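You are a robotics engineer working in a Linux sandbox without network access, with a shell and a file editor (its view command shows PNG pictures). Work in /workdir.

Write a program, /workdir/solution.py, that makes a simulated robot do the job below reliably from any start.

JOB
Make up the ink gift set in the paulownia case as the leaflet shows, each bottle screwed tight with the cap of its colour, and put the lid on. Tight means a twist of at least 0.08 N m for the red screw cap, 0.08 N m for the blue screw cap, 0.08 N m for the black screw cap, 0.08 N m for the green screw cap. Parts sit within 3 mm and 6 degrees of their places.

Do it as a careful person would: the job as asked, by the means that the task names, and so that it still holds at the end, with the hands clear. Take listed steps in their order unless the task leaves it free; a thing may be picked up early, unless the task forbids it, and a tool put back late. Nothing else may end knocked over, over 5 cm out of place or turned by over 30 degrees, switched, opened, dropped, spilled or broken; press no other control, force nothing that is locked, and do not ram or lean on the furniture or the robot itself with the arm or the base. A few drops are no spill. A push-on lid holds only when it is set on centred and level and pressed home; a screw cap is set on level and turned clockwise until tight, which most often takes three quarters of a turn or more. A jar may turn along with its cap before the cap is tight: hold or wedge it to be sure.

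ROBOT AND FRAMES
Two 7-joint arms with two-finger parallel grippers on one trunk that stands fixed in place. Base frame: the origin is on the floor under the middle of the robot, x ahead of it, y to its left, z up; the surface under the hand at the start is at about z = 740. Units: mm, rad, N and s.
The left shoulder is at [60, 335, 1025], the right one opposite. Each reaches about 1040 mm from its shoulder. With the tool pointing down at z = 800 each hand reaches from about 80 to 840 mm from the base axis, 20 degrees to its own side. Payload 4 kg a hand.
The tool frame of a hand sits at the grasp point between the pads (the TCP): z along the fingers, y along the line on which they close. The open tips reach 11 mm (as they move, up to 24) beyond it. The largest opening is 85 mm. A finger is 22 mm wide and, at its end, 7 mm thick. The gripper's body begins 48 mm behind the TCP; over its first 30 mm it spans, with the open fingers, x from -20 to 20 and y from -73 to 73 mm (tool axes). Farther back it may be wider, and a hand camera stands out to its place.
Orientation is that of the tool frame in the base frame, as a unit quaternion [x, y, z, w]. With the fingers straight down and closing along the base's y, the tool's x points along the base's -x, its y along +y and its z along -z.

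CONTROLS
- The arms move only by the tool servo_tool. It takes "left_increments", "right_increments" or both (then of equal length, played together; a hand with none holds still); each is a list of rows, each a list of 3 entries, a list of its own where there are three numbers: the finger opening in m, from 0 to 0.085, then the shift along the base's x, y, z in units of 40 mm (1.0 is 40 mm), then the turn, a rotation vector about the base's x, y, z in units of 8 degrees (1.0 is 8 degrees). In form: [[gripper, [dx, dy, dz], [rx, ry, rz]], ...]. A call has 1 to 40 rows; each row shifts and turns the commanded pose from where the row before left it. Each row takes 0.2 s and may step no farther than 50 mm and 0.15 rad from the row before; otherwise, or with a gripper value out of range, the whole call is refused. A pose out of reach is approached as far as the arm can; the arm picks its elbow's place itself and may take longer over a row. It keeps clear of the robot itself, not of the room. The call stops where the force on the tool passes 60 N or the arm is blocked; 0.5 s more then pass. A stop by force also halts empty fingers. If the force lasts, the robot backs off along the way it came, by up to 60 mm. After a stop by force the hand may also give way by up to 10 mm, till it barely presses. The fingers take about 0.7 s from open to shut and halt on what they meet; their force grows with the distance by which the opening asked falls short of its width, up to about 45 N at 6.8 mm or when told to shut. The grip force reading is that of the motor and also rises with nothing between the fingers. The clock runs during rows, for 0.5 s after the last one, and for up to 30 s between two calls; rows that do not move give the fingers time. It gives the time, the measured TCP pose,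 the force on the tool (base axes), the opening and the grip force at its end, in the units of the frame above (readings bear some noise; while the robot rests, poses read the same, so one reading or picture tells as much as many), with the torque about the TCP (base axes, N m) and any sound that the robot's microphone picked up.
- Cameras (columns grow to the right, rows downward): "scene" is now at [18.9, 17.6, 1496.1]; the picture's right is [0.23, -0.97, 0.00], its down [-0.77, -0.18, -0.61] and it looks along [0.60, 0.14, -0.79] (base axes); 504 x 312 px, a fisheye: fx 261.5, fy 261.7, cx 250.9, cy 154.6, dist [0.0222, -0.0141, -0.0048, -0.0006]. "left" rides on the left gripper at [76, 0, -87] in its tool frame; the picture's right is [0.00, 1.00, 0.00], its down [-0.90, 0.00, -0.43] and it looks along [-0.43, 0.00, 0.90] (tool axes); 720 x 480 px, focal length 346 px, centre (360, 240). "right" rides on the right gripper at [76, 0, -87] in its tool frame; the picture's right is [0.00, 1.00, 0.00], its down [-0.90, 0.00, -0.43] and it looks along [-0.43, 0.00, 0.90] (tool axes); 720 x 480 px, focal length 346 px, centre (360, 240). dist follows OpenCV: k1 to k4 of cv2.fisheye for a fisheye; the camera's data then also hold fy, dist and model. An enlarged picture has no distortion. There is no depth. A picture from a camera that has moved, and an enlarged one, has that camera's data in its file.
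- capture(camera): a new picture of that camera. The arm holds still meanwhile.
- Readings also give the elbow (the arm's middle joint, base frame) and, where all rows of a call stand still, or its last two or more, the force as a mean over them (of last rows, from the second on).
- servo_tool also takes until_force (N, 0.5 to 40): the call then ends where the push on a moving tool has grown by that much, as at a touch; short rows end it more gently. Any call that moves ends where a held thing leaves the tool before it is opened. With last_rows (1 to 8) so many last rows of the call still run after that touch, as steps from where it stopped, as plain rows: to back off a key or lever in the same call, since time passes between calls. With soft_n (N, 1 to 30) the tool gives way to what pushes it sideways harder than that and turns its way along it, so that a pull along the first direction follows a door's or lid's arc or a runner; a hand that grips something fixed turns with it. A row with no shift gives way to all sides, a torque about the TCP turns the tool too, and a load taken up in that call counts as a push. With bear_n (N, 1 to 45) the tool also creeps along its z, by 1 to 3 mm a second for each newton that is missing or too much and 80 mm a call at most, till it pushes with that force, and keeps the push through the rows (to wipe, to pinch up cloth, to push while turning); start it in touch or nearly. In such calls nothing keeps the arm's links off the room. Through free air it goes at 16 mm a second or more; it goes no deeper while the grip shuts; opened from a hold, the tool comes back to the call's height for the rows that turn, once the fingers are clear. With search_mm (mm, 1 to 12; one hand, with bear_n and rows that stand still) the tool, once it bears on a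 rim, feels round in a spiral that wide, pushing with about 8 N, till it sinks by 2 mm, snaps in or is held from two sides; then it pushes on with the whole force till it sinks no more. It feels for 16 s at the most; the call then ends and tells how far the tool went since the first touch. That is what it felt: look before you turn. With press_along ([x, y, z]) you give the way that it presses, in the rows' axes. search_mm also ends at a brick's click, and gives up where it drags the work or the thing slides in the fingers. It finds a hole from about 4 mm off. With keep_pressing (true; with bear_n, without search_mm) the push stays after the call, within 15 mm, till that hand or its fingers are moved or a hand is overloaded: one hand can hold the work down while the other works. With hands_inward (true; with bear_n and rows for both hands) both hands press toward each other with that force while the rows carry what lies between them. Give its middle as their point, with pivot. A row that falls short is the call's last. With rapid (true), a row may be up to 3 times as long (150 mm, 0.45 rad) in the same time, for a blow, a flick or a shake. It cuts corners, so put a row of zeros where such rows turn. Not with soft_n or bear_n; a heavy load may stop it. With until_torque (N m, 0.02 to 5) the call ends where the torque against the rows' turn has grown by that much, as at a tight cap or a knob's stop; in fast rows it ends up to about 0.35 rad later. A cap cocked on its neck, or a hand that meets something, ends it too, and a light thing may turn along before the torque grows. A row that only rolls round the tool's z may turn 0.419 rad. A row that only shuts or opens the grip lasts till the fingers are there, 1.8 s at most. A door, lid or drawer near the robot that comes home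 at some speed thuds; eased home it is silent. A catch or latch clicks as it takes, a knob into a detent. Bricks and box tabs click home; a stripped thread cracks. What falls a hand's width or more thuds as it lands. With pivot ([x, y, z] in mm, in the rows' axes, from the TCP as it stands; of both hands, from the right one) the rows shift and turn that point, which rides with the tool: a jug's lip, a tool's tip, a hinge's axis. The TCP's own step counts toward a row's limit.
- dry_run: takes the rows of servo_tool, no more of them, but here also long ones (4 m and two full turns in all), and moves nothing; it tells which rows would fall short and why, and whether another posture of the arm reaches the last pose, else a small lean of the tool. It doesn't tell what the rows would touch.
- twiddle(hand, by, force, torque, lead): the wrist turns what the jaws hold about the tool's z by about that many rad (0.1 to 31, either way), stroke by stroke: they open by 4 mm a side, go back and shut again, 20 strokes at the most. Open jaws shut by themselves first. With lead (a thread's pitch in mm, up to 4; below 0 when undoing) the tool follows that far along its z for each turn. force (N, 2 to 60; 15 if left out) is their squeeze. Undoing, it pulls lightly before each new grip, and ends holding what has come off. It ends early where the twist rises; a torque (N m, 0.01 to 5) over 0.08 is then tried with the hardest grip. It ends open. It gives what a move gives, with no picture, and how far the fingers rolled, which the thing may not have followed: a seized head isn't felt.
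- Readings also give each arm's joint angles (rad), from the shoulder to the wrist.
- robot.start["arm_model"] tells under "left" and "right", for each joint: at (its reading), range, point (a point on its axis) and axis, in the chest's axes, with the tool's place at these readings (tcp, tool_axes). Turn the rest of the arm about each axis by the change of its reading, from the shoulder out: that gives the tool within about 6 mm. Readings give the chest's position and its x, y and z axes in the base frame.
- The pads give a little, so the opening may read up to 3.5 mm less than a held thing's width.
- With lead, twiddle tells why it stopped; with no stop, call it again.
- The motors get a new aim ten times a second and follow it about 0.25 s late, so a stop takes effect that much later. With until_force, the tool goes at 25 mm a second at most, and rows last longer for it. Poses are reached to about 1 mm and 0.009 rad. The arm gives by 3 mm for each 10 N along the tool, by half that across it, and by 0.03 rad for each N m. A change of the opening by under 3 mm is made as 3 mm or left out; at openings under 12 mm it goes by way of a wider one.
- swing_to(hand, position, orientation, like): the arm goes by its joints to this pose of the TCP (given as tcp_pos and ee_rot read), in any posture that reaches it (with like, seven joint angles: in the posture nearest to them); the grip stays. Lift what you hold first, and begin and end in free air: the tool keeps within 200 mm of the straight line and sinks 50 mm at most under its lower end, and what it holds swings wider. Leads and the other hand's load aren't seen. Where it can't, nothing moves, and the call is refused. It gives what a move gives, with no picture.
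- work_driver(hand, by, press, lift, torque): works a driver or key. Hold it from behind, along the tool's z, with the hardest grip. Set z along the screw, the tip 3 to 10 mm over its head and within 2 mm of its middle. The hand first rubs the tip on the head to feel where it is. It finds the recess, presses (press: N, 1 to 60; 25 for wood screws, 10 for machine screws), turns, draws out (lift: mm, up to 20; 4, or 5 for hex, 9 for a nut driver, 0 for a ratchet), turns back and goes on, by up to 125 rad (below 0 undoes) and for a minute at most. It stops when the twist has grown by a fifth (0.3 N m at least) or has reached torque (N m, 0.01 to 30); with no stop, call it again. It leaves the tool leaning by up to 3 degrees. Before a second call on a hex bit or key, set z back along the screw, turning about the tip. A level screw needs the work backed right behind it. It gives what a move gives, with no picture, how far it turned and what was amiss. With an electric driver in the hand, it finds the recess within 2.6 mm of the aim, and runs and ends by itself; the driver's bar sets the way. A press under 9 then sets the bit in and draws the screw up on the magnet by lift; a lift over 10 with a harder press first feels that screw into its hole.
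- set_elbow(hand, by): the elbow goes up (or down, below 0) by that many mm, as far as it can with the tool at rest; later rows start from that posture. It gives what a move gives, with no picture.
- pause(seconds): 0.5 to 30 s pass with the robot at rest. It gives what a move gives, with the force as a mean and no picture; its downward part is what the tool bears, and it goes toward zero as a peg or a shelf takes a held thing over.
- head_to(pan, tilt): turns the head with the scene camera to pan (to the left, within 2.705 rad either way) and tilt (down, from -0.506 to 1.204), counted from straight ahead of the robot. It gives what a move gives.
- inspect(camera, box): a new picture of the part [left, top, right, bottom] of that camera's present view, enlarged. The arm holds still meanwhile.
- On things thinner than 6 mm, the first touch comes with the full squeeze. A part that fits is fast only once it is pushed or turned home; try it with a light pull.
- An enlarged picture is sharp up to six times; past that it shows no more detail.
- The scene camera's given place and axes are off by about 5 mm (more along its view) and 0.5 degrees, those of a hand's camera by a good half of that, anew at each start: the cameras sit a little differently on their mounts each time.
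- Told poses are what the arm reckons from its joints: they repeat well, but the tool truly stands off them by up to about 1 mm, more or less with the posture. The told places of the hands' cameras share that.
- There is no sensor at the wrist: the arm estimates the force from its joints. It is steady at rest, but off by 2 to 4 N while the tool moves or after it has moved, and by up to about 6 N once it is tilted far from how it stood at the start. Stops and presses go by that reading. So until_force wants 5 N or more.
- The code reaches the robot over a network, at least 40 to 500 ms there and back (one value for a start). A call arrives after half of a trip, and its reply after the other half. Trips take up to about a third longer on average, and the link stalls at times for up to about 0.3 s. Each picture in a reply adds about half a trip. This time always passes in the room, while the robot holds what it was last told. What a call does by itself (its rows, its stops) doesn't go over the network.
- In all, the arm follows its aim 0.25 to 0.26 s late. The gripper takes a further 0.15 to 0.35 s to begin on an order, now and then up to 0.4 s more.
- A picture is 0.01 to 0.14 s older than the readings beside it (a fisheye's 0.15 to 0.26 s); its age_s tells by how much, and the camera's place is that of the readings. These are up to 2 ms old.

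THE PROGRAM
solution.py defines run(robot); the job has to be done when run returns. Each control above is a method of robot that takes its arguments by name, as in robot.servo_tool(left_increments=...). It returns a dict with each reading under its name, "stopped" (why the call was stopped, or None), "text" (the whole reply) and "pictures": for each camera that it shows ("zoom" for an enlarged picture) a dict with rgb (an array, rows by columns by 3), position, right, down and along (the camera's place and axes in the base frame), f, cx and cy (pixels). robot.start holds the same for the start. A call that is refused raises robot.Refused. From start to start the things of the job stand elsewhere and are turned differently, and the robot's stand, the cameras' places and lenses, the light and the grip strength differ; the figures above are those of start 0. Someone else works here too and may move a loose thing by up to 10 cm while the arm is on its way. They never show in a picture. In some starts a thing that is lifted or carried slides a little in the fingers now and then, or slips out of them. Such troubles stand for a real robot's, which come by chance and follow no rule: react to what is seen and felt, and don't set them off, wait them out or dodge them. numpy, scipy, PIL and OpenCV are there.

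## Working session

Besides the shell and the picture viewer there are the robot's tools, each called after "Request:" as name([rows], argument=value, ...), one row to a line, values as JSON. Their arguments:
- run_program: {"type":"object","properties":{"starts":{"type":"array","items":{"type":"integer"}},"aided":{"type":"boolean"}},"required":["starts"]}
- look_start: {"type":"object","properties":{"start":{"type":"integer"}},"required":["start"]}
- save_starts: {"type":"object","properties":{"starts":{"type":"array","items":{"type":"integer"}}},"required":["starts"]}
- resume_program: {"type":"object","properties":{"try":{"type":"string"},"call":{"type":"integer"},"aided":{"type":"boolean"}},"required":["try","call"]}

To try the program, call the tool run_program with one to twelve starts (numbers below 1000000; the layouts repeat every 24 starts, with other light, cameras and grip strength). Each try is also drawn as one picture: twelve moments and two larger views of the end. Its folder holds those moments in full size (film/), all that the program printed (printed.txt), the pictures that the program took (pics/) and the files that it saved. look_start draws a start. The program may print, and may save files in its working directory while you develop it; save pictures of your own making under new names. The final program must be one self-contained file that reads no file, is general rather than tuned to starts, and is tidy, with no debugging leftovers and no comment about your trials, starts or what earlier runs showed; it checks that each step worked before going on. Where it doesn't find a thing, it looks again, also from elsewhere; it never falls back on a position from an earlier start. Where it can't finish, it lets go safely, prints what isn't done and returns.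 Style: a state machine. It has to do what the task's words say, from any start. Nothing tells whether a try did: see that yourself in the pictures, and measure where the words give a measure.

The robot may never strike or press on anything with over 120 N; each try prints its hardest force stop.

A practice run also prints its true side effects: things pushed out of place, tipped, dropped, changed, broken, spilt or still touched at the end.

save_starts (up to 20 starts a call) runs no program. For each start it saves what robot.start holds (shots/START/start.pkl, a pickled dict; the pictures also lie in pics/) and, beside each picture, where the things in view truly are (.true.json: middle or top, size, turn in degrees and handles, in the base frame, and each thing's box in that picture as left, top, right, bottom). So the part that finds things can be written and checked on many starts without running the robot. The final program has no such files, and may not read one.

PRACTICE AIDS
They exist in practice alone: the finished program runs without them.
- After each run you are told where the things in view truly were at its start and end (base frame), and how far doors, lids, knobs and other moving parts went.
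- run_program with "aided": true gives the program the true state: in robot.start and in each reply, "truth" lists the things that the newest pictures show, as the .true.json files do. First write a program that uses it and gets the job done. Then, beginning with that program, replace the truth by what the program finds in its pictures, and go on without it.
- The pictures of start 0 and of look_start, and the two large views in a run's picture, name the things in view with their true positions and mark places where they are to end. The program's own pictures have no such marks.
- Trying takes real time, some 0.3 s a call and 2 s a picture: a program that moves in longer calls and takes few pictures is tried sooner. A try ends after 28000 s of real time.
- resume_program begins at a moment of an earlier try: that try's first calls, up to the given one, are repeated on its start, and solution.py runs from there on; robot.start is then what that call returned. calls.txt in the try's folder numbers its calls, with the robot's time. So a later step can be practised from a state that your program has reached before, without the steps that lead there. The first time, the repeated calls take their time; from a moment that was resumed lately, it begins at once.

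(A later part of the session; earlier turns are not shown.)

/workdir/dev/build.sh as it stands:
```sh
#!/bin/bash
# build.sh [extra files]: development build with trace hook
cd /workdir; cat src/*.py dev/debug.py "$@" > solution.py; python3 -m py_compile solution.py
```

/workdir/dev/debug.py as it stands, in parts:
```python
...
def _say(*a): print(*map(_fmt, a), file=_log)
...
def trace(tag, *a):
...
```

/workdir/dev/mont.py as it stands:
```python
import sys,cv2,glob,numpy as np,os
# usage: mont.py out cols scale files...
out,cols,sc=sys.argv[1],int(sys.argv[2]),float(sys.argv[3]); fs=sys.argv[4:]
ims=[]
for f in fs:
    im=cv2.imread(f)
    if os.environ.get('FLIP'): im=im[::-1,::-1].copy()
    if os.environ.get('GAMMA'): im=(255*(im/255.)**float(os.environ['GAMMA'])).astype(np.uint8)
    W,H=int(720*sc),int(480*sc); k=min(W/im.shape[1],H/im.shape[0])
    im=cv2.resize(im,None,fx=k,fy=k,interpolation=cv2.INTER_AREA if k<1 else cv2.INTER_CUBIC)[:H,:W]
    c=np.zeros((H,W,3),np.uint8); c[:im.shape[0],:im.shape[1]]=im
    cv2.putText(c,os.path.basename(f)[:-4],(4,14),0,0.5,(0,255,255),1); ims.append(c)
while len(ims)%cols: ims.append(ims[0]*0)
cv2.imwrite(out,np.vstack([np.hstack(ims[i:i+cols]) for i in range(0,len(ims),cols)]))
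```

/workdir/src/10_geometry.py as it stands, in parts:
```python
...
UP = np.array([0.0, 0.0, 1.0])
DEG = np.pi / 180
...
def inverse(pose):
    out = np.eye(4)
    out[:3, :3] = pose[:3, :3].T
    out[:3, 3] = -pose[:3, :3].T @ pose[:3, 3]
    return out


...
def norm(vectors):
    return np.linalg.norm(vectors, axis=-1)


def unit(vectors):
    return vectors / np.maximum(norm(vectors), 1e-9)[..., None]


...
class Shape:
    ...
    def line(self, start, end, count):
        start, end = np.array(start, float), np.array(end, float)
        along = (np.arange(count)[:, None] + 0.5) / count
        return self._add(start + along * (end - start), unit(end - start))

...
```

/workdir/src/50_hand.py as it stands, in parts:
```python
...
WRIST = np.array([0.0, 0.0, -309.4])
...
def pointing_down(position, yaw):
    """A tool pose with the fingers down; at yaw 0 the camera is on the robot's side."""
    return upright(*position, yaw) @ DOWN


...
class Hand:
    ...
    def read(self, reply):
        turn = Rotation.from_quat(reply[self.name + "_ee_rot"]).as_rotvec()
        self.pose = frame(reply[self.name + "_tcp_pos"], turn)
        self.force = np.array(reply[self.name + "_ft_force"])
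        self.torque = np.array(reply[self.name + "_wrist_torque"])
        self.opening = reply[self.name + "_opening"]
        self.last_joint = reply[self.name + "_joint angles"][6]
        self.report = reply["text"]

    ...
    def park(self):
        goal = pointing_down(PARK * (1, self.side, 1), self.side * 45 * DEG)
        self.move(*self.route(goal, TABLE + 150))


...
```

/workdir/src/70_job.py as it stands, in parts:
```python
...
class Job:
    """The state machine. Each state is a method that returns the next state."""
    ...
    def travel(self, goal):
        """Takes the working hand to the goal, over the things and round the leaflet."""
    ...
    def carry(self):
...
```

Request:
run_program(starts=[0,9,22], aided=true)

```text
start 0: the program ran to its end; ended at 810 s after 391 calls; force stops 0; side effects: none; picture: runs/010_start0/film.png
truly, at the start (base frame, mm): long divider middle [711.0, 288.0, 763.0], turned -97.0 degrees; short divider middle [677.0, 383.0, 763.0], turned -7.0 degrees; short divider middle [664.0, 264.0, 763.0], turned -7.0 degrees; short divider middle [657.0, 204.0, 763.0], turned -7.0 degrees; square red ink bottle middle [543.0, 312.0, 765.0], turned -92.0 degrees; square blue ink bottle middle [396.0, -108.0, 765.0], turned 178.0 degrees; square black ink bottle middle [660.0, 82.0, 765.0], turned 67.0 degrees; square green ink bottle middle [418.0, 340.0, 765.0], turned -108.0 degrees; porcelain rinse cup middle [408.0, -222.0, 764.0], turned 169.0 degrees; flocked pen bed middle [558.0, -406.0, 752.0], turned -138.0 degrees; gift glass pen middle [701.0, -34.0, 757.0], turned -127.0 degrees; paulownia case lid middle [835.0, -385.0, 766.0], turned 68.0 degrees; red screw cap middle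 [369.0, -385.0, 748.0], turned -126.0 degrees; blue screw cap middle [439.0, 87.0, 748.0], turned -161.0 degrees; black screw cap middle [678.0, -159.0, 748.0], turned 72.0 degrees; green screw cap middle [726.0, -198.0, 748.0], turned -172.0 degrees
truly, at the end (base frame, mm): long divider middle [554.0, -24.0, 760.0], turned -95.0 degrees; short divider middle [535.0, 51.0, 760.0], turned -4.0 degrees; short divider middle [531.0, 2.0, 760.0], turned -4.0 degrees; short divider middle [527.0, -47.0, 760.0], turned -4.0 degrees; short divider middle [523.0, -96.0, 760.0], turned -4.0 degrees; square red ink bottle middle [537.0, 75.0, 770.0], turned 86.0 degrees; square blue ink bottle middle [534.0, 26.0, 770.0], turned -5.0 degrees; square black ink bottle middle [530.0, -22.0, 770.0], turned -95.0 degrees; square green ink bottle middle [526.0, -70.0, 770.0], turned -4.0 degrees; porcelain rinse cup middle [394.0, -171.0, 760.0], turned 161.0 degrees; flocked pen bed middle [574.0, -27.0, 757.0], turned -94.0 degrees; gift glass pen middle [573.0, -27.0, 767.0], turned -95.0 degrees; paulownia case lid middle [571.0, -59.0, 797.0], turned -99.0 degrees; red screw cap middle [537.0, 75.0, 791.0], turned 95.0 degrees; blue screw cap middle [577.0, 15.0, 780.0], turned -9.0 degrees

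start 9: the program ran to its end; ended at 1051 s after 388 calls; force stops 3, the hardest at 65 N; side effects: none; picture: runs/010_start9/film.png
truly, at the start (base frame, mm): long divider middle [735.0, 384.0, 763.0], turned -92.0 degrees; short divider middle [695.0, 476.0, 763.0], turned -2.0 degrees; short divider middle [693.0, 416.0, 763.0], turned -2.0 degrees; short divider middle [690.0, 356.0, 763.0], turned -2.0 degrees; short divider middle [688.0, 296.0, 763.0], turned -2.0 degrees; square red ink bottle middle [670.0, 199.0, 765.0], turned 38.0 degrees; square blue ink bottle middle [560.0, 394.0, 765.0], turned -8.0 degrees; square black ink bottle middle [554.0, 528.0, 765.0], turned -62.0 degrees; square green ink bottle middle [560.0, 333.0, 765.0], turned -2.0 degrees; porcelain rinse cup middle [754.0, 38.0, 764.0], turned -35.0 degrees; flocked pen bed middle [326.0, -296.0, 752.0], turned 127.0 degrees; gift glass pen middle [667.0, 33.0, 757.0], turned -105.0 degrees; paulownia case lid middle [732.0, -317.0, 766.0], turned -107.0 degrees; red screw cap middle [444.0, -301.0, 748.0], turned 46.0 degrees; blue screw cap middle [686.0, -78.0, 748.0], turned -30.0 degrees; black screw cap middle [453.0, 21.0, 748.0], turned -157.0 degrees
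truly, at the end (base frame, mm): long divider middle [569.0, 43.0, 777.0], turned -89.0 degrees; short divider middle [541.0, 121.0, 747.0], turned 93.0 degrees; short divider middle [558.0, 56.0, 747.0], turned 6.0 degrees; short divider middle [530.0, 1.0, 747.0], turned -84.0 degrees; short divider middle [513.0, -30.0, 760.0], turned -90.0 degrees; square red ink bottle middle [535.0, 155.0, 766.0], turned -178.0 degrees; square blue ink bottle middle [542.0, 83.0, 768.0], turned -176.0 degrees; square black ink bottle middle [536.0, -26.0, 784.0], turned 0.0 degrees; square green ink bottle middle [542.0, 22.0, 775.0], turned 180.0 degrees; porcelain rinse cup middle [754.0, 38.0, 764.0], turned -35.0 degrees; flocked pen bed middle [583.0, 63.0, 778.0], turned -90.0 degrees; gift glass pen middle [621.0, 110.0, 744.0], turned -174.0 degrees; paulownia case lid middle [732.0, -317.0, 766.0], turned -107.0 degrees; red screw cap middle [416.0, -381.0, 748.0], turned 47.0 degrees; blue screw cap middle [528.0, 151.0, 796.0], turned 80.0 degrees; black screw cap middle [524.0, 122.0, 762.0], turned 179.0 degrees

start 22: the program ran to its end; ended at 824 s after 411 calls; force stops 0; side effects: none; picture: runs/010_start22/film.png
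truly, at the start (base frame, mm): long divider middle [802.0, 197.0, 763.0], turned -91.0 degrees; short divider middle [760.0, 288.0, 763.0], turned -1.0 degrees; short divider middle [759.0, 228.0, 763.0], turned -1.0 degrees; short divider middle [758.0, 168.0, 763.0], turned -1.0 degrees; short divider middle [757.0, 108.0, 763.0], turned -1.0 degrees; square red ink bottle middle [537.0, 275.0, 765.0], turned -106.0 degrees; square blue ink bottle middle [676.0, 448.0, 765.0], turned -85.0 degrees; square black ink bottle middle [434.0, 77.0, 765.0], turned 111.0 degrees; square green ink bottle middle [440.0, 253.0, 765.0], turned -82.0 degrees; porcelain rinse cup middle [662.0, -184.0, 764.0], turned -55.0 degrees; flocked pen bed middle [552.0, -280.0, 752.0], turned -94.0 degrees; gift glass pen middle [700.0, -42.0, 757.0], turned -107.0 degrees; paulownia case lid middle [798.0, -396.0, 766.0], turned -106.0 degrees; red screw cap middle [474.0, -351.0, 748.0], turned -175.0 degrees; blue screw cap middle [444.0, -221.0, 748.0], turned 131.0 degrees; black screw cap middle [622.0, -461.0, 748.0], turned -112.0 degrees
truly, at the end (base frame, mm): long divider middle [510.0, -24.0, 760.0], turned 76.0 degrees; short divider middle [494.0, 55.0, 769.0], turned 78.0 degrees; short divider middle [481.0, -11.0, 748.0], turned -104.0 degrees; short divider middle [470.0, -59.0, 747.0], turned -103.0 degrees; short divider middle [760.0, 109.0, 763.0], turned -1.0 degrees; square red ink bottle middle [514.0, 75.0, 778.0], turned -14.0 degrees; square blue ink bottle middle [501.0, 29.0, 786.0], turned -14.0 degrees; square black ink bottle middle [484.0, -11.0, 778.0], turned -104.0 degrees; square green ink bottle middle [467.0, -84.0, 787.0], turned 76.0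 degrees; porcelain rinse cup middle [518.0, -59.0, 791.0], turned -105.0 degrees; flocked pen bed middle [554.0, -357.0, 752.0], turned -95.0 degrees; gift glass pen middle [523.0, -24.0, 749.0], turned -107.0 degrees; paulownia case lid middle [602.0, 2.0, 783.0], turned 91.0 degrees; red screw cap middle [553.0, 45.0, 759.0], turned -96.0 degrees; blue screw cap middle [536.0, -9.0, 757.0], turned 148.0 degrees; black screw cap middle [531.0, -33.0, 757.0], turned -78.0 degrees
```

```bash
cd /workdir; cat > dev/lg.sh <<'E'
#!/bin/bash
# lg.sh run pattern-of-part [filter]: log lines of the parts that match
awk -v p="$2" '/^==/{on=($0~p)} on' /workdir/runs/$1/log.txt | grep -v -E "^== (CHOOSE|CARRY|RELEASE|GRASP|ALIGN|CHECK|INSERT)" | grep -E "${3:-.}" | sed -e "s/'s line.*//" -e 's/^ *//' | cut -c1-${W:-200}
E
chmod +x dev/lg.sh; dev/lg.sh 010_start0 "divider" "^==|anchor|over|dip|wigg|deeper|down|inhand.*T:" | head -60
```

```text
== FIND long divider call 27 t 54
anchor [0.11 0.05 -0.16 -0.01 0.00 0.01] 0.96 d003
anchor [-0.76 -0.10 0.74 -0.02 -0.01 -0.01] 0.99 d004
inhand [-0.05 0.06 -0.84 -0.14 -0.08 -0.04] 0.88 T:[0.32 -0.24 0.68] yaw 0.0 tilt 0 d005 d006
over [-0.44 0.10 34.0 0.19 0.25 -0.08] [1.20 -0.90 -1.50] [0.22 0.19 0.03]
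dip [-0.44 0.30 27.9 0.19 0.25 -0.08] [0.40 -0.50 -2.10] [0.05 0.04 0.06]
down [-0.24 0.12 0.26 0.19 -0.07 -0.08] [-1.20 1.90 4.90] [0.02 0.09 0.04]
== FIND short divider 1 call 47 t 102
anchor [0.06 0.15 -0.06 -0.01 -0.06 0.01] 0.94 d010
anchor [-0.77 -0.05 0.77 -0.02 -0.05 -0.02] 0.99 d011
inhand [1.21 0.36 -2.08 -0.02 0.84 0.10] 0.67 T:[0.96 -0.25 2.18] yaw -0.2 tilt 1 d012 d013
over [-0.13 0.17 34.1 -0.11 0.07 -0.35] [1.00 0.30 -0.80] [0.02 0.08 0.09]
dip [0.06 -0.50 29.9 -0.23 0.07 -0.34] [1.30 0.50 1.60] [0.14 0.28 0.01]
wiggled [0.42 -0.50 29.9 -0.23 0.30 -0.34] [1.10 0.10 1.90] [0.21 0.15 -0.02]
wiggled [-0.18 -0.00 27.8 -0.23 0.30 -0.34] [-0.20 0.90 -1.70] [0.11 -0.02 -0.10]
deeper [-0.08 0.17 25.0 -0.11 0.30 -0.35] [0.50 1.00 -1.60] [0.06 0.13 -0.14]
down [0.16 -0.42 1.44 -0.11 0.07 -0.35] [-0.50 0.60 5.00] [0.26 0.22 -0.05]
== FIND short divider 2 call 70 t 144
anchor [-0.75 -0.53 -0.13 -0.02 -0.05 0.25] 0.95 d017
anchor [-1.59 -0.49 0.78 -0.03 -0.05 0.23] 0.99 d018
inhand [0.98 0.35 -3.32 -0.07 -1.58 0.04] 0.62 T:[0.64 -0.56 3.46] yaw 0.2 tilt 0 d019 d020
over [0.08 0.04 34.0 -0.16 -0.03 -0.17] [-0.40 1.10 -2.80] [-0.01 -0.03 0.06]
dip [0.55 -0.07 29.0 -0.16 -0.15 -0.17] [0.40 0.70 -0.60] [-0.04 0.04 -0.01]
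wiggled [0.66 0.43 28.9 -0.16 -0.49 -0.17] [1.10 0.20 0.70] [0.06 0.16 -0.06]
deeper [0.83 0.33 28.8 -0.16 -0.60 -0.17] [-0.40 1.20 5.70] [0.08 0.10 -0.04]
wiggled [0.69 -0.10 27.9 -0.04 -0.37 -0.17] [2.20 1.10 -2.30] [-0.01 0.30 0.03]
deeper [0.22 0.01 24.4 -0.04 -0.26 -0.17] [1.70 1.20 -2.30] [-0.02 0.17 0.06]
down [0.67 -0.49 2.63 -0.04 -0.03 -0.28] [-0.80 2.00 8.60] [0.32 0.36 0.00]
== FIND short divider 3 call 94 t 185
anchor [-0.35 -1.11 -0.10 -0.01 -0.05 0.35] 0.94 d024
anchor [-1.10 -1.25 0.78 -0.04 -0.04 0.36] 0.99 d025
inhand [0.60 0.46 -2.62 -0.03 -1.05 0.09] 0.79 T:[0.23 -0.16 2.00] yaw -0.1 tilt 0 d026 d027
over [-0.04 -0.05 34.1 -0.24 0.12 -0.33] [0.70 -0.60 -1.00] [0.28 0.11 0.14]
dip [-0.14 0.13 27.8 -0.12 0.12 -0.33] [0.20 0.30 -2.90] [0.11 -0.05 0.04]
down [-0.38 0.34 1.82 -0.12 0.35 -0.33] [0.10 2.60 5.90] [0.07 0.56 -0.01]
== FIND short divider 4 call 114 t 215
anchor [-0.36 -1.47 0.00 -0.01 -0.03 0.31] 0.94 d031
anchor [-0.87 -1.44 0.76 -0.04 -0.03 0.33] 0.99 d032
inhand [0.60 0.47 -2.06 -0.07 -0.40 0.04] 0.76 T:[0.05 -0.18 1.45] yaw -0.2 tilt 0 d033 d034
over [0.22 0.26 34.1 -0.17 -0.31 -0.12] [0.30 -0.80 -2.30] [0.32 -0.02 0.09]
dip [0.52 -0.14 28.3 -0.17 -0.31 -0.12] [1.30 -0.40 -2.40] [0.32 0.16 0.06]
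down [0.08 -0.23 1.34 -0.17 -0.08 -0.01] [-0.10 1.00 5.30] [0.43 0.26 -0.03]
```

```bash
cd /workdir && for k in 9 22; do dev/lg.sh 010_start$k "SURVEY|CALIB|long" "^==|orient|calib|grasp|closed|anchor|over|dip|wigg|deeper|down|inhand.*T:|stopp"; done; W=420 dev/lg.sh 010_start0 "red cap|blue cap"
```

```text
== SURVEY  call 0 t 0
orient 60.05 127.89
== CALIBRATE  call 8 t 14
calibrated [4.04 -4.05 7.06 0.25 0.09 0.01] [549.7 100.2 739.3 -0.04 0.01 -90.1] 0.99
calibrated [0.86 0.94 1.53 0.14 0.10 0.02] [550.8 99.2 739.3 -0.04 0.01 -90.1] 0.99
== FIND long divider call 27 t 67
orient 51.46 42.60
grasp left [736.3 384.2 785.7] -92.55 [-0.01 -0.00 -0.00] True
closed 4.80 [0.50 -0.50 0.40] [-0.01 -0.42 -0.10 0.07 0.08 -0.07]
anchor [-0.15 -0.05 -0.14 0.02 0.00 0.01] 0.96 d003
anchor [0.37 0.26 -0.31 0.00 0.01 -0.00] 0.98 d004
inhand [-0.51 0.40 -1.31 -0.10 -0.27 0.27] 0.82 T:[0.66 -0.30 0.98] yaw -0.6 tilt 0 d005 d006
over [0.14 0.24 33.7 -0.19 -0.20 -0.00] [0.60 -0.70 -0.60] [0.13 -0.04 -0.02]
dip [0.39 0.29 28.3 -0.27 -0.28 -0.00] [0.40 0.50 2.20] [-0.21 0.00 -0.04]
stopped in row 7 (left hand): FORCE
down [0.79 0.20 15.4 -0.11 -0.11 -0.00] [1.30 0.20 -0.40] [0.03 0.15 -0.07]
== SURVEY  call 0 t 0
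orient 75.48 130.99
== CALIBRATE  call 8 t 10
calibrated [0.91 1.18 -2.80 -0.32 0.05 -0.00] [599.4 0.13 739.0 -0.03 0.03 -89.7] 0.99
calibrated [-3.05 0.80 -3.63 0.04 -0.16 -0.15] [600.8 0.38 739.0 -0.03 0.03 -89.8] 0.99
== FIND long divider call 27 t 53
orient 17.42 33.71
grasp left [801.2 200.5 788.3] -91.32 [-6.04 -8.97 0.00] True
closed 5.20 [0.10 1.00 2.10] [0.06 0.25 0.36 -0.19 -0.18 -0.08]
anchor [0.22 -0.28 -0.27 0.06 -0.02 -0.01] 1.00 d003
anchor [0.43 0.05 -0.18 0.03 0.01 0.01] 0.97 d004
inhand [-1.08 -0.53 -0.77 0.04 -0.30 -0.42] 0.73 T:[0.90 0.14 0.66] yaw 179.7 tilt 0 d005 d006
over [0.12 -0.49 34.2 0.04 0.10 0.27] [1.70 2.30 0.30] [-0.37 0.41 0.09]
dip [-0.27 -0.18 28.0 0.04 0.10 0.27] [1.10 0.80 1.00] [-0.23 0.27 -0.13]
down [-0.46 0.44 1.04 0.21 0.26 0.25] [-2.00 0.90 7.10] [-0.13 0.18 0.05]
== FIND red cap call 256 t 446
locate red cap 0.81/0.95 [369.3 -384.1] T:[0.29 0.85 -0.26] yaw 126.0 tilt 0
grasp right [369.3 -384.1 766.6] -45.00 [0.00 -0.00 0.00] True
refine [0.39 -0.54 0.25 -0.00 -0.00 -0.00] 0.87 T:[0.69 0.31 -0.01] yaw 126.0 tilt 0 d068
closed 24.90 [0.90 -2.40 0.80] [0.30 -0.85 -0.03 -0.17 0.19 0.33]
anchor [-1.63 0.67 0.21 0.03 0.02 -0.06] 0.95 d069
anchor [-1.09 -2.10 0.76 -0.05 0.03 0.07] 0.79 d070
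inhand [-0.37 0.03 1.15 -0.00 0.87 0.00] 0.79
inhand [0.67 0.05 -0.18 0.00 -0.88 0.00] 0.90
inhand [0.72 0.06 -0.16 0.01 0.39 0.00] 0.69 T:[-1.16 2.41 1.14] yaw 125.9 tilt 0 d071 d072
over [-0.08 -0.97 17.3 -0.18 0.13 0.05] [2.70 -1.00 0.30] [0.13 0.39 -0.02]
dip [-0.08 -0.54 11.0 -0.18 0.13 0.05] [0.90 -0.90 2.10] [0.06 0.11 0.14]
stopped in row 4 (right hand): FORCE
down [-0.01 -0.47 7.39 -0.18 0.13 0.05] [1.90 -1.80 2.00] [0.09 0.25 0.19]
== SCREW red cap call 275 t 476
fingers rolled: 12.217 / strokes: 7 / stopped: the twist at the wrist rose to the torque asked for
screwed [0.07 -1.51 1.19 -0.57 0.19 -4.76] [1.60 -0.70 1.50]
refine [1.24 -1.98 3.11 0.24 0.38 -0.00] 0.90 T:[0.06 1.21 2.46] yaw 129.9 tilt 0 d073
== FIND blue cap call 280 t 549
locate blue cap 0.82/0.86 [439.7 85.7] T:[0.75 -1.26 -0.31] yaw 161.0 tilt 0
grasp left [439.7 85.7 766.5] 0.00 [0.00 -0.00 0.00] True
refine [-0.18 0.14 0.07 0.00 -0.00 -0.00] 0.75 T:[0.57 -1.12 -0.24] yaw 161.0 tilt 0 d074
closed 24.90 [1.50 -0.20 -0.40] [-0.17 -0.72 -0.01 -0.00 -0.12 -0.11]
anchor [-1.38 -0.28 0.26 -0.00 0.03 0.03] 0.20 d075
anchor [-3.70 -0.97 -0.90 -0.00 0.02 0.02] 0.18 d076
inhand [-1.03 0.08 -0.93 -0.00 0.66 -0.00] 0.68
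inhand [0.00 0.00 -0.00 -0.00 -0.00 0.00] 0.00
inhand [-1.06 0.10 -0.92 0.00 0.77 -0.00] 0.37 T:[-1.08 0.14 -1.12] yaw 156.7 tilt 0 d077 d078
over [0.45 0.01 16.7 0.10 0.17 -0.03] [1.00 -0.90 -1.70] [0.36 0.21 0.07]
dip [0.14 -0.24 12.9 0.21 0.17 -0.03] [1.10 0.30 2.40] [0.10 0.36 0.10]
stopped in row 4 (left hand): FORCE
down [-0.26 -0.09 12.9 0.10 0.17 -0.03] [0.60 -0.20 -1.40] [0.20 0.14 0.09]
== SCREW blue cap call 296 t 578
fingers rolled: 3.84 / strokes: 2 / stopped: the grip shut on nothing
screwed [-0.26 -1.24 12.1 0.65 -0.23 -40.2] [0.90 -1.90 -1.60]
refine [-0.05 -1.51 1.94 -0.11 0.13 0.00] 0.45 T:[4.79 -1.74 22.3] yaw -175.0 tilt 0 d079
```

```bash
cd /workdir
python3 - <<'E'
import cv2,numpy as np,glob
def c(f,x,y,w,h,k):
    im=cv2.imread(glob.glob(f)[0])[y:y+h,x:x+w]; return cv2.resize(im,(int(w*k),int(h*k)),interpolation=cv2.INTER_CUBIC)
R='runs/010_start0/'
a=[c(R+'d019*',280,130,160,200,2.5),c(R+'d020*',150,100,133,166,3.01),c(R+'d006*',0,160,100,125,4),c(R+'d071*',260,130,200,250,2)]
a=[cv2.resize(x,(400,500)) for x in a]
b=[cv2.resize(cv2.imread(glob.glob(f)[0]),(800,533)) for f in ('runs/010_start22/d001*',)]+[cv2.resize(cv2.imread(glob.glob(R+'d072*')[0])[70:406],(800,533))]
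cv2.imwrite('view/a.png',np.vstack([np.hstack(a),np.hstack(b)]))
E
```

```text
(no output)
```

View /workdir/view/a.png

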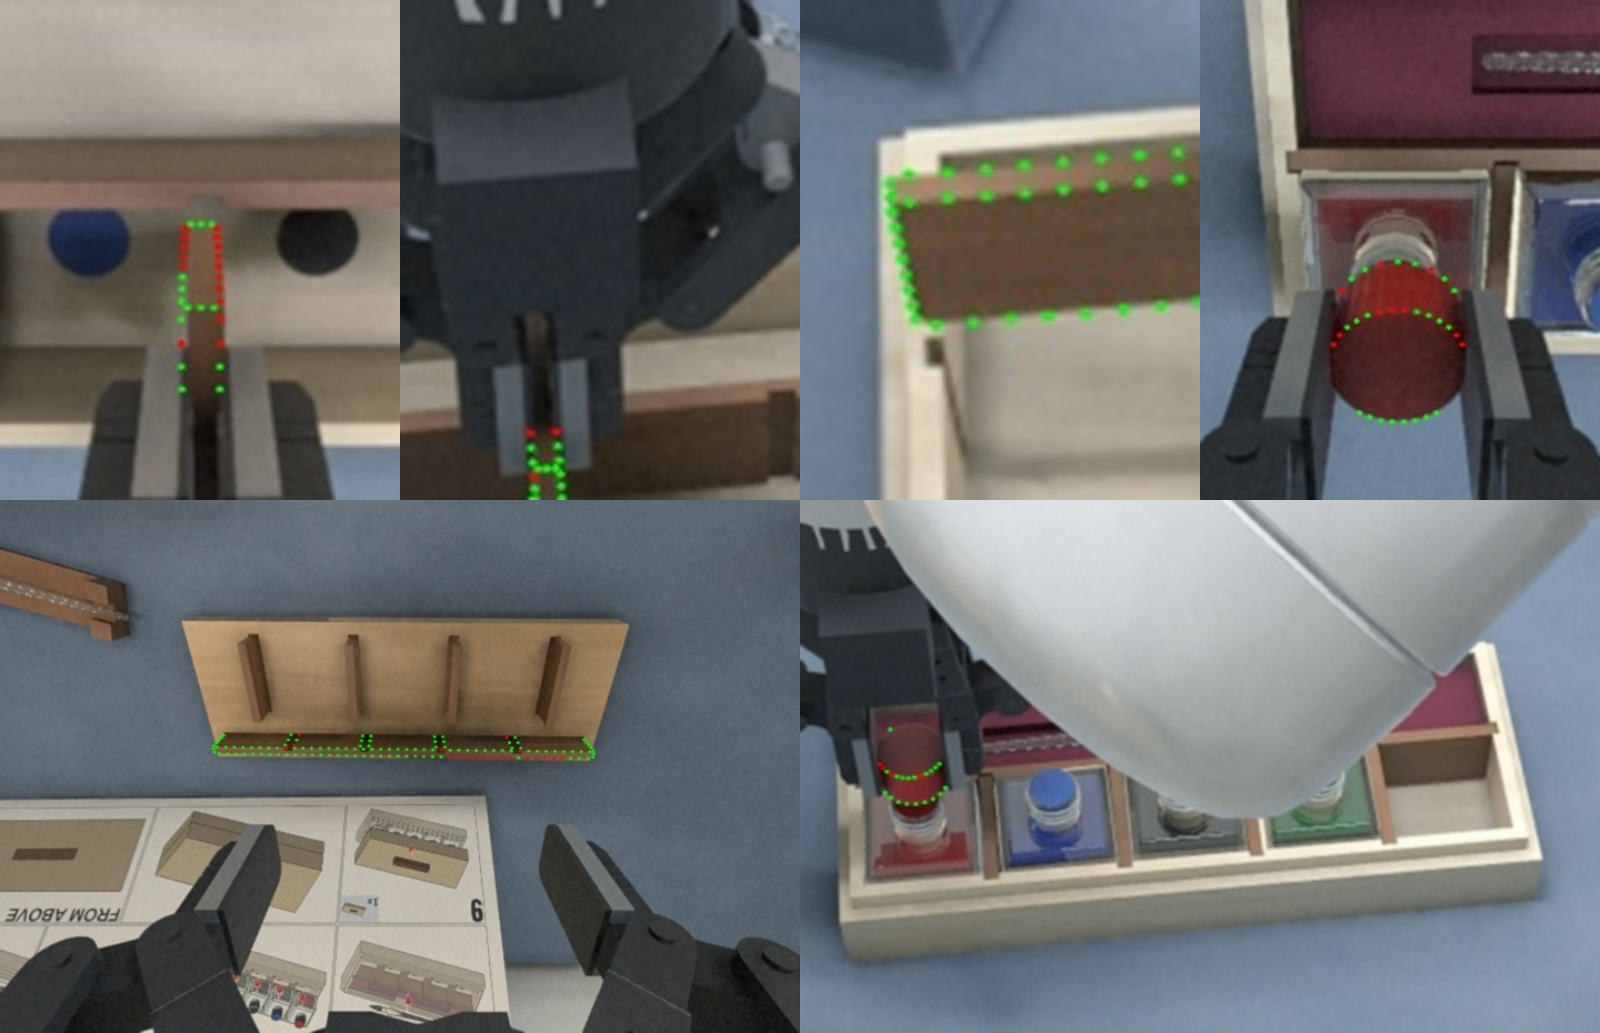

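```bash
cd /workdir && W=130 dev/lg.sh 010_start0 " pen|bottle" "^==|locate|orient|refine|closed|dip|wigg|deeper|down|inhand.*T:" | sed -E 's/ \[[^]]*\]$//'
```

```text
== FIND pen bed call 136 t 248
locate pen bed 0.80/0.74 [558.8 -404.7] 0.66/0.50 [588.0 -378.6] T:[0.80 1.27 0.26] yaw 179.9 tilt 0
orient 47.74 76.59
refine [-0.23 0.25 0.53 -0.00 -0.00 0.13] 0.92 T:[1.13 1.31 0.89] yaw -0.0 tilt 0 d036
closed 33.30 [0.30 -0.60 1.20]
inhand [0.13 -0.27 0.10 -0.07 0.12 0.01] 0.82 T:[-0.71 1.69 0.54] yaw -0.2 tilt 0 d039 d040
dip [-0.39 -0.06 28.1 -0.19 0.13 -0.29] [1.50 -1.70 1.10]
down [-0.09 0.06 16.3 -0.19 0.13 -0.29] [1.00 -2.00 0.70]
refine [0.38 0.21 0.87 0.06 0.32 -0.33] 0.93 T:[-0.11 1.53 1.60] yaw -0.2 tilt 0 d041
== FIND pen call 156 t 280
locate pen rest 0.53/0.99 [705.5 -24.6] 0.39/0.42 [721.1 -3.93] T:[4.48 9.43 -7.94] yaw 179.9 tilt 88
orient 0.13 0.23
closed 6.40 [-0.10 -0.60 0.20]
dip [-0.36 0.14 12.0 -0.14 -0.03 0.22] [0.60 -1.40 0.40]
down [-0.03 -0.32 4.91 -0.05 -0.11 0.22] [1.60 -0.90 0.00]
== FIND red bottle call 175 t 305
locate red bottle 0.50/0.68 [543.1 311.0] 0.50/0.55 [541.9 311.0] T:[0.07 -0.99 0.23] yaw -177.9 tilt 0
refine [0.09 -0.43 -0.18 -0.00 0.00 -0.54] 0.70 T:[0.50 -0.90 0.05] yaw -178.4 tilt 0 d044
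closed 19.30 [1.60 0.50 -2.00]
inhand [-0.55 0.14 -2.16 -0.14 -0.07 0.85] 0.63 T:[0.31 -0.25 2.01] yaw -179.9 tilt 0 d047 d048
dip [-0.39 0.31 28.7 0.13 0.08 0.09] [1.80 -0.70 -1.90]
down [-0.48 -0.01 1.25 0.19 -0.14 0.09] [-1.50 -1.20 2.80]
refine [0.47 -0.58 1.43 -0.33 -0.19 0.09] 0.71 T:[-0.00 -0.95 2.39] yaw -179.6 tilt 0 d049
== FIND blue bottle call 195 t 339
locate blue bottle 0.54/0.87 [396.7 -107.1] 0.54/0.74 [397.0 -107.2] T:[0.74 0.94 0.38] yaw -89.8 tilt 0
refine [-0.01 -0.18 -0.03 0.00 -0.00 -0.33] 0.85 T:[0.92 0.93 0.36] yaw -90.1 tilt 0 d050
closed 19.30 [1.00 -1.00 0.80]
inhand [0.82 -0.04 -1.77 0.00 -0.44 1.22] 0.68 T:[0.01 1.61 1.53] yaw -91.9 tilt 0 d053 d054
dip [-0.05 -0.19 27.8 -0.04 0.10 -0.07] [-0.60 -0.50 0.50]
down [-0.19 0.41 1.06 -0.16 0.10 -0.07] [-0.40 -1.30 6.90]
refine [-0.57 0.89 0.26 0.17 0.55 0.78] 0.83 T:[0.01 2.63 1.43] yaw -90.2 tilt 0 d055
== FIND black bottle call 215 t 375
locate black bottle 0.54/0.81 [660.8 80.8] 0.54/0.75 [660.7 80.8] T:[0.82 -1.19 0.13] yaw -0.2 tilt 0
refine [0.19 -0.14 -0.19 0.01 0.01 -0.17] 0.79 T:[1.02 -1.07 -0.06] yaw -0.3 tilt 0 d056
closed 19.30 [1.00 0.30 -2.50]
inhand [-0.25 0.10 1.79 -0.12 0.19 -2.03] 0.36 T:[-0.78 0.24 0.75] yaw 0.0 tilt 0 d059 d060
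dip [0.24 -0.16 28.5 0.03 -0.01 -0.00] [-0.10 -0.80 -3.50]
down [-0.14 0.61 0.19 -0.00 0.10 0.11] [-0.10 0.60 1.50]
refine [0.27 0.81 3.33 -0.36 -0.45 -0.02] 0.76 T:[-0.22 -0.53 4.59] yaw 0.2 tilt 0 d061
== FIND green bottle call 236 t 413
locate green bottle 0.45/0.75 [418.8 339.3] 0.45/0.69 [418.7 338.9] T:[0.82 -0.74 0.42] yaw 179.6 tilt 0
refine [0.44 0.11 0.09 -0.00 -0.01 0.28] 0.70 T:[0.86 -0.29 0.51] yaw 179.9 tilt 0 d062
closed 19.30 [1.00 -0.50 0.30]
inhand [0.10 0.36 -2.70 -0.08 0.41 -0.14] 0.73 T:[0.61 -0.39 2.31] yaw -179.7 tilt 0 d065 d066
dip [0.14 -0.33 27.9 -0.05 -0.08 0.04] [1.50 -1.20 -2.40]
down [-0.57 0.41 1.78 0.15 0.22 0.18] [-0.20 1.70 4.60]
refine [-0.05 -0.27 0.66 -0.44 0.37 0.22] 0.69 T:[0.02 0.03 1.89] yaw -179.5 tilt 0 d067
```

```bash
cd /workdir && R=runs/010_start0; python3 dev/mont.py view/a.png 3 0.75 $R/d036* $R/d039* $R/d040* $R/d044* $R/d047* $R/d048* $R/d059* $R/d060* $R/d061*
```

```text
(no output)
```

View /workdir/view/a.png

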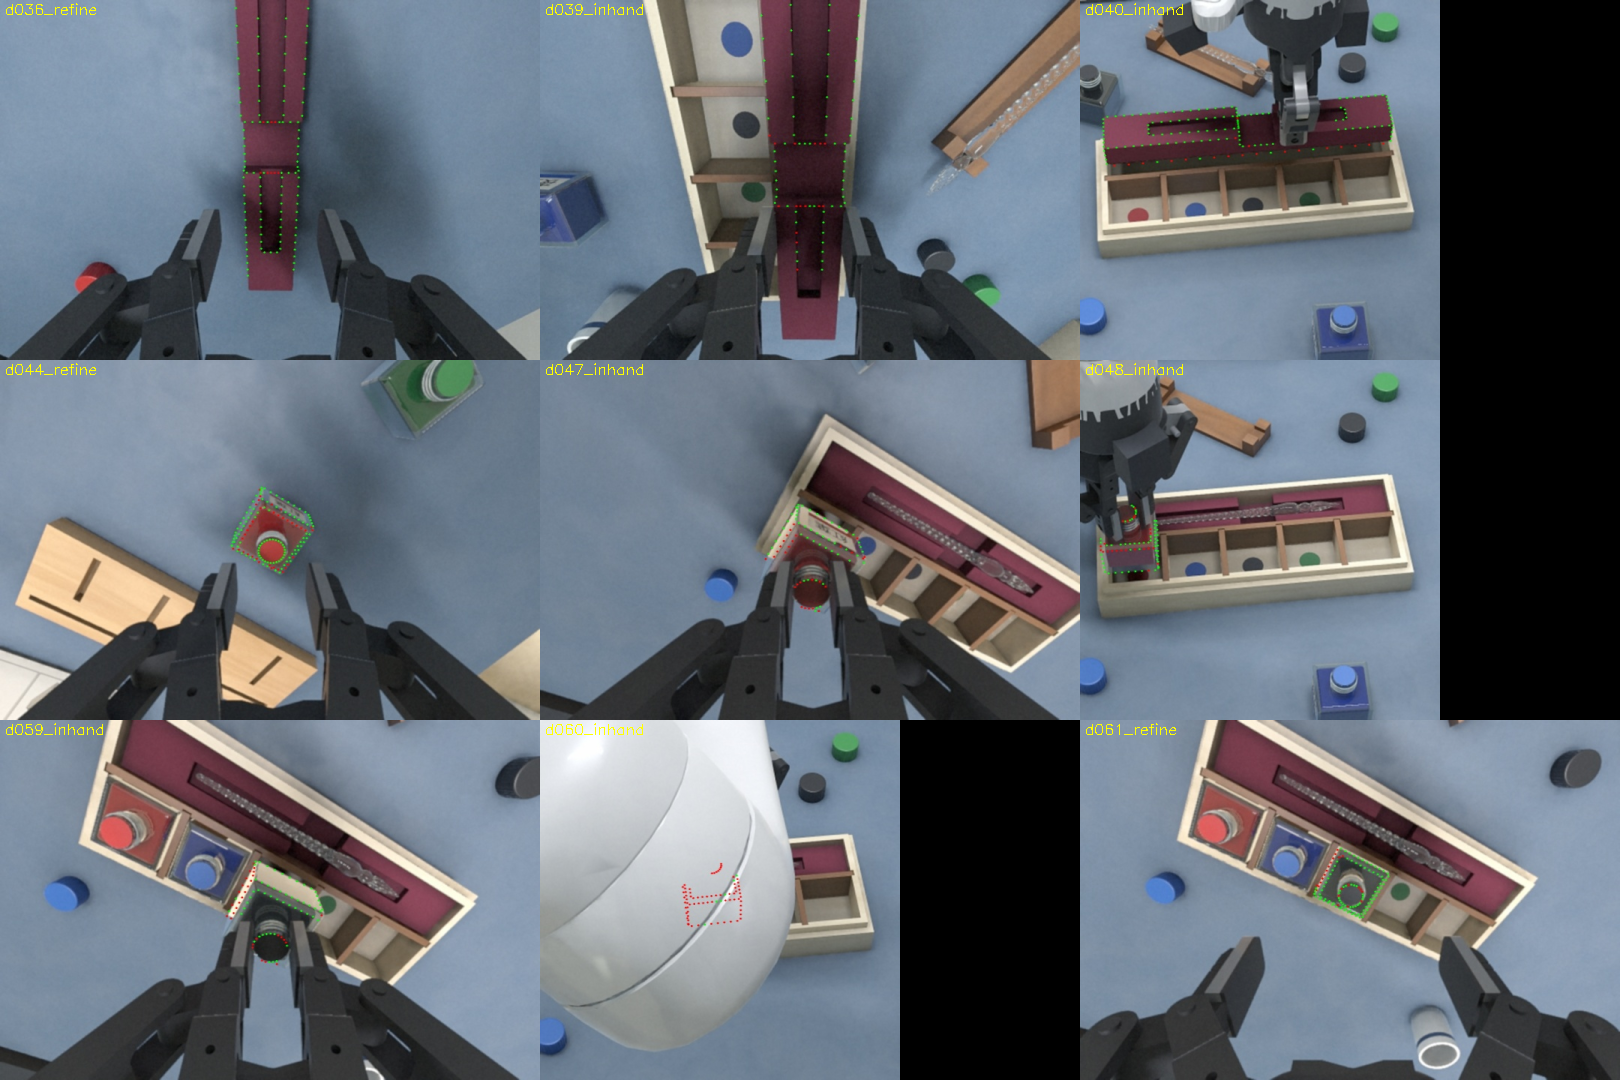

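```bash
cd /workdir && sed -n '222,228p' runs/010_start0/calls.txt | cut -c1-200; cat > dev/x_elbow.py <<'E'
def _main(robot):
    job=Job(robot); L,R=job.hands
    def rep(tag,h):
        r=robot.pause(seconds=0.5); e=np.array(r[h.name+'_elbow']); w=carry(h.pose,WRIST); ax=unit(w-h.shoulder); d=e-h.shoulder; d-=ax*(d@ax)
        out=np.cross(UP,ax)*h.side; sw=np.arctan2(d@unit(out),d[2])/DEG
        _say(tag,h.name,'elbow',e,'swivel out',float(sw),'r',float(norm(d)),np.array(r[h.name+'_joint angles']))
        return r
    for h in (L,R): rep('start',h); h.park(); rep('park',h)
    h=L; job.hand=h
    for p,y in (((530,0,850),150),((660,80,850),-20),((660,80,850),-40),((530,-50,850),150),((700,300,850),270),((530,-50,850),180),((400,340,850),20),((530,-50,850),90)):
        job.travel(pointing_down(p,y*DEG)); rep(f'{p} {y}',h)
    for by in (-60,-60,60):
        r=robot.set_elbow(hand='left',by=by); trace('text',r); h.read(r); rep(f'elbow {by}',h); _say(h.pose@inverse(h.aim))
    for p,y in (((530,-50,830),90),((530,-50,850),180),((530,100,850),180)):
        job.travel(pointing_down(p,y*DEG)); rep(f'{p} {y}',h)
    q=Rotation.from_matrix(h.aim[:3,:3]).as_quat().tolist()
    r=robot.swing_to(hand='left',position=h.aim[:3,3].tolist(),orientation=q,like=robot.start['left_joint angles']); trace('text',r); h.read(r); rep('swing',h)
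    _say(robot.start['arm_model']['left'])
_run=_main
E
dev/build.sh dev/x_elbow.py
```

```text
222 390.3 s servo_tool
223 391.9 s servo_tool
224 393.7 s servo_tool
225 394.9 s servo_tool
226 401.9 s servo_tool
227 402.0 s capture
228 403.1 s head_to
```

Request:
run_program(starts=[0], aided=true)

```text
start 0: the program ran to its end; ended at 88 s after 37 calls; force stops 0; side effects: none; picture: runs/011_start0/film.png
truly, at the start (base frame, mm): long divider middle [711.0, 288.0, 763.0], turned -97.0 degrees; short divider middle [677.0, 383.0, 763.0], turned -7.0 degrees; short divider middle [664.0, 264.0, 763.0], turned -7.0 degrees; short divider middle [657.0, 204.0, 763.0], turned -7.0 degrees; square red ink bottle middle [543.0, 312.0, 765.0], turned -92.0 degrees; square blue ink bottle middle [396.0, -108.0, 765.0], turned 178.0 degrees; square black ink bottle middle [660.0, 82.0, 765.0], turned 67.0 degrees; square green ink bottle middle [418.0, 340.0, 765.0], turned -108.0 degrees; porcelain rinse cup middle [408.0, -222.0, 764.0], turned 169.0 degrees; flocked pen bed middle [558.0, -406.0, 752.0], turned -138.0 degrees; gift glass pen middle [701.0, -34.0, 757.0], turned -127.0 degrees; paulownia case lid middle [835.0, -385.0, 766.0], turned 68.0 degrees; red screw cap middle [369.0, -385.0, 748.0], turned -126.0 degrees; blue screw cap middle [439.0, 87.0, 748.0], turned -161.0 degrees; black screw cap middle [678.0, -159.0, 748.0], turned 72.0 degrees; green screw cap middle [726.0, -198.0, 748.0], turned -172.0 degrees
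truly, at the end (base frame, mm): long divider middle [711.0, 288.0, 763.0], turned -97.0 degrees; short divider middle [677.0, 383.0, 763.0], turned -7.0 degrees; short divider middle [664.0, 264.0, 763.0], turned -7.0 degrees; short divider middle [657.0, 204.0, 763.0], turned -7.0 degrees; square red ink bottle middle [543.0, 312.0, 765.0], turned -92.0 degrees; square blue ink bottle middle [396.0, -108.0, 765.0], turned 178.0 degrees; square black ink bottle middle [660.0, 82.0, 765.0], turned 67.0 degrees; square green ink bottle middle [418.0, 340.0, 765.0], turned -108.0 degrees; porcelain rinse cup middle [408.0, -222.0, 764.0], turned 169.0 degrees; flocked pen bed middle [558.0, -406.0, 752.0], turned -138.0 degrees; gift glass pen middle [701.0, -34.0, 757.0], turned -127.0 degrees; paulownia case lid middle [835.0, -385.0, 766.0], turned 68.0 degrees; red screw cap middle [369.0, -385.0, 748.0], turned -126.0 degrees; blue screw cap middle [439.0, 87.0, 748.0], turned -161.0 degrees; black screw cap middle [678.0, -159.0, 748.0], turned 72.0 degrees; green screw cap middle [726.0, -198.0, 748.0], turned -172.0 degrees
```

```bash
cd /workdir && cat $(ls -d runs/* | tail -1)/log.txt | cut -c1-1100
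```

```text
start left elbow [228.1 331.9 1410.0] swivel out 24.31 r 237.87 [0.03 0.42 -0.73 1.45 0.28 1.38 2.37]
park left elbow [42.9 321.0 1445.0] swivel out -0.97 r 286.59 [-0.78 -0.04 -0.20 1.89 -0.01 1.30 2.93]
start right elbow [224.0 -486.0 1380.1] swivel out 52.21 r 244.13 [-0.71 0.58 -1.42 1.49 0.57 1.55 2.45]
park right elbow [-9.80 -498.0 1403.9] swivel out 50.53 r 285.10 [-1.89 0.46 -1.83 1.86 0.45 1.42 2.32]
(530, 0, 850) 150 left elbow [292.9 135.2 1315.0] swivel out -7.49 r 215.27 [0.71 0.81 0.20 1.30 -0.17 1.06 0.03]
(660, 80, 850) -20 left elbow [414.1 259.0 1240.9] swivel out 26.49 r 155.35 [0.22 1.04 -0.49 0.89 0.43 1.30 2.88]
(660, 80, 850) -40 left elbow [355.1 112.0 1230.9] swivel out -35.06 r 157.00 [0.66 1.05 0.72 0.92 -0.62 1.35 -2.54]
(530, -50, 850) 150 left elbow [305.1 121.9 1296.0] swivel out -2.87 r 194.62 [0.72 0.87 0.09 1.15 -0.08 1.12 -0.11]
(700, 300, 850) 270 left elbow [405.0 246.0 1250.9] swivel out -25.69 r 164.89 [0.26 0.99 0.54 0.97 -0.47 1.29 -1.37]
(530, -50, 850) 180 left elbow [293.9 108.1 1294.8] swivel out -8.08 r 195.05 [0.78 0.87 0.20 1.16 -0.17 1.13 -0.58]
(400, 340, 850) 20 left elbow [218.0 416.0 1405.1] swivel out 16.06 r 304.73 [-0.46 0.45 -0.56 2.12 0.39 0.67 2.42]
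(530, -50, 850) 90 left elbow [332.1 154.9 1294.0] swivel out 9.92 r 195.25 [0.59 0.88 -0.19 1.15 0.16 1.12 0.79]
   
elbow -60 left elbow [407.9 229.9 1239.0] swivel out 46.27 r 194.62 [0.30 1.05 -0.92 1.13 0.80 1.30 0.42]
[1.17 -2.50 -0.62 -0.08 -0.08 0.16]
   
elbow -60 left elbow [442.1 251.1 1182.0] swivel out 66.81 r 193.84 [0.23 1.20 -1.28 1.13 1.11 1.48 0.29]
[2.27 -1.40 -1.50 -0.00 -0.16 0.16]
   
elbow 60 left elbow [411.1 231.2 1234.8] swivel out 47.99 r 194.01 [0.29 1.06 -0.95 1.13 0.82 1.31 0.41]
[2.17 -1.60 -0.90 -0.00 -0.16 0.16]
(530, -50, 830) 90 left elbow [415.1 229.9 1227.2] swivel out 47.24 r 197.74 [0.29 1.08 -0.93 1.16 0.83 1.27 0.40]
(530, -50, 850) 180 left elbow [374.9 198.9 1271.0] swivel out 29.81 r 193.85 [0.41 0.96 -0.60 1.13 0.52 1.20 -1.00]
(530, 100, 850) 180 left elbow [359.1 309.0 1320.0] swivel out 27.88 r 243.09 [0.09 0.80 -0.64 1.49 0.52 1.03 -0.87]
   
swing left elbow [239.0 18.2 1244.0] swivel out -56.73 r 245.16 [1.08 1.01 1.25 1.53 -0.98 1.32 0.28]
{'at': [0.03159, 0.4215, -0.72833, 1.4481, 0.2803, 1.37637, 2.37312], 'range': [[-3.05433, 3.05433], [-2.19911, 2.19911], [-3.05433, 3.05433], [0.03491, 2.53073], [-3.05433, 3.05433], [-2.04204, 2.04204], [-3.05433, 3.05433]], 'point': [[60.0, 330.0, -128.4], [60.2, 335.4, 0.0], [146.4, 339.0, 192.0], [228.4, 331.7, 385.7], [371.3, 184.6, 347.5], [445.8, 112.1, 327.2], [445.8, 111.7, 159.8]], 'axis': [[0.0, 0.0, -1.0], [0.0316, 0.9995, 0.0], [0.4089, -0.0129, 0.9125], [0.6306, 0.7267, -0.2723], [0.7047, -0.6832, -0.1914], [0.696, 0.7181, -0.0008], [0.0008, -0.0019, -1.0]], 'slides': [False, False, False, False, False, False, False], 'tcp': [445.9, 111.4, 17.7], 'tool_axes': [[-1.0, 0.0013, -0.0008], [0.0013, 1.0, -0.0019], [0.0008, -0.0019, -1.0]]}
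```

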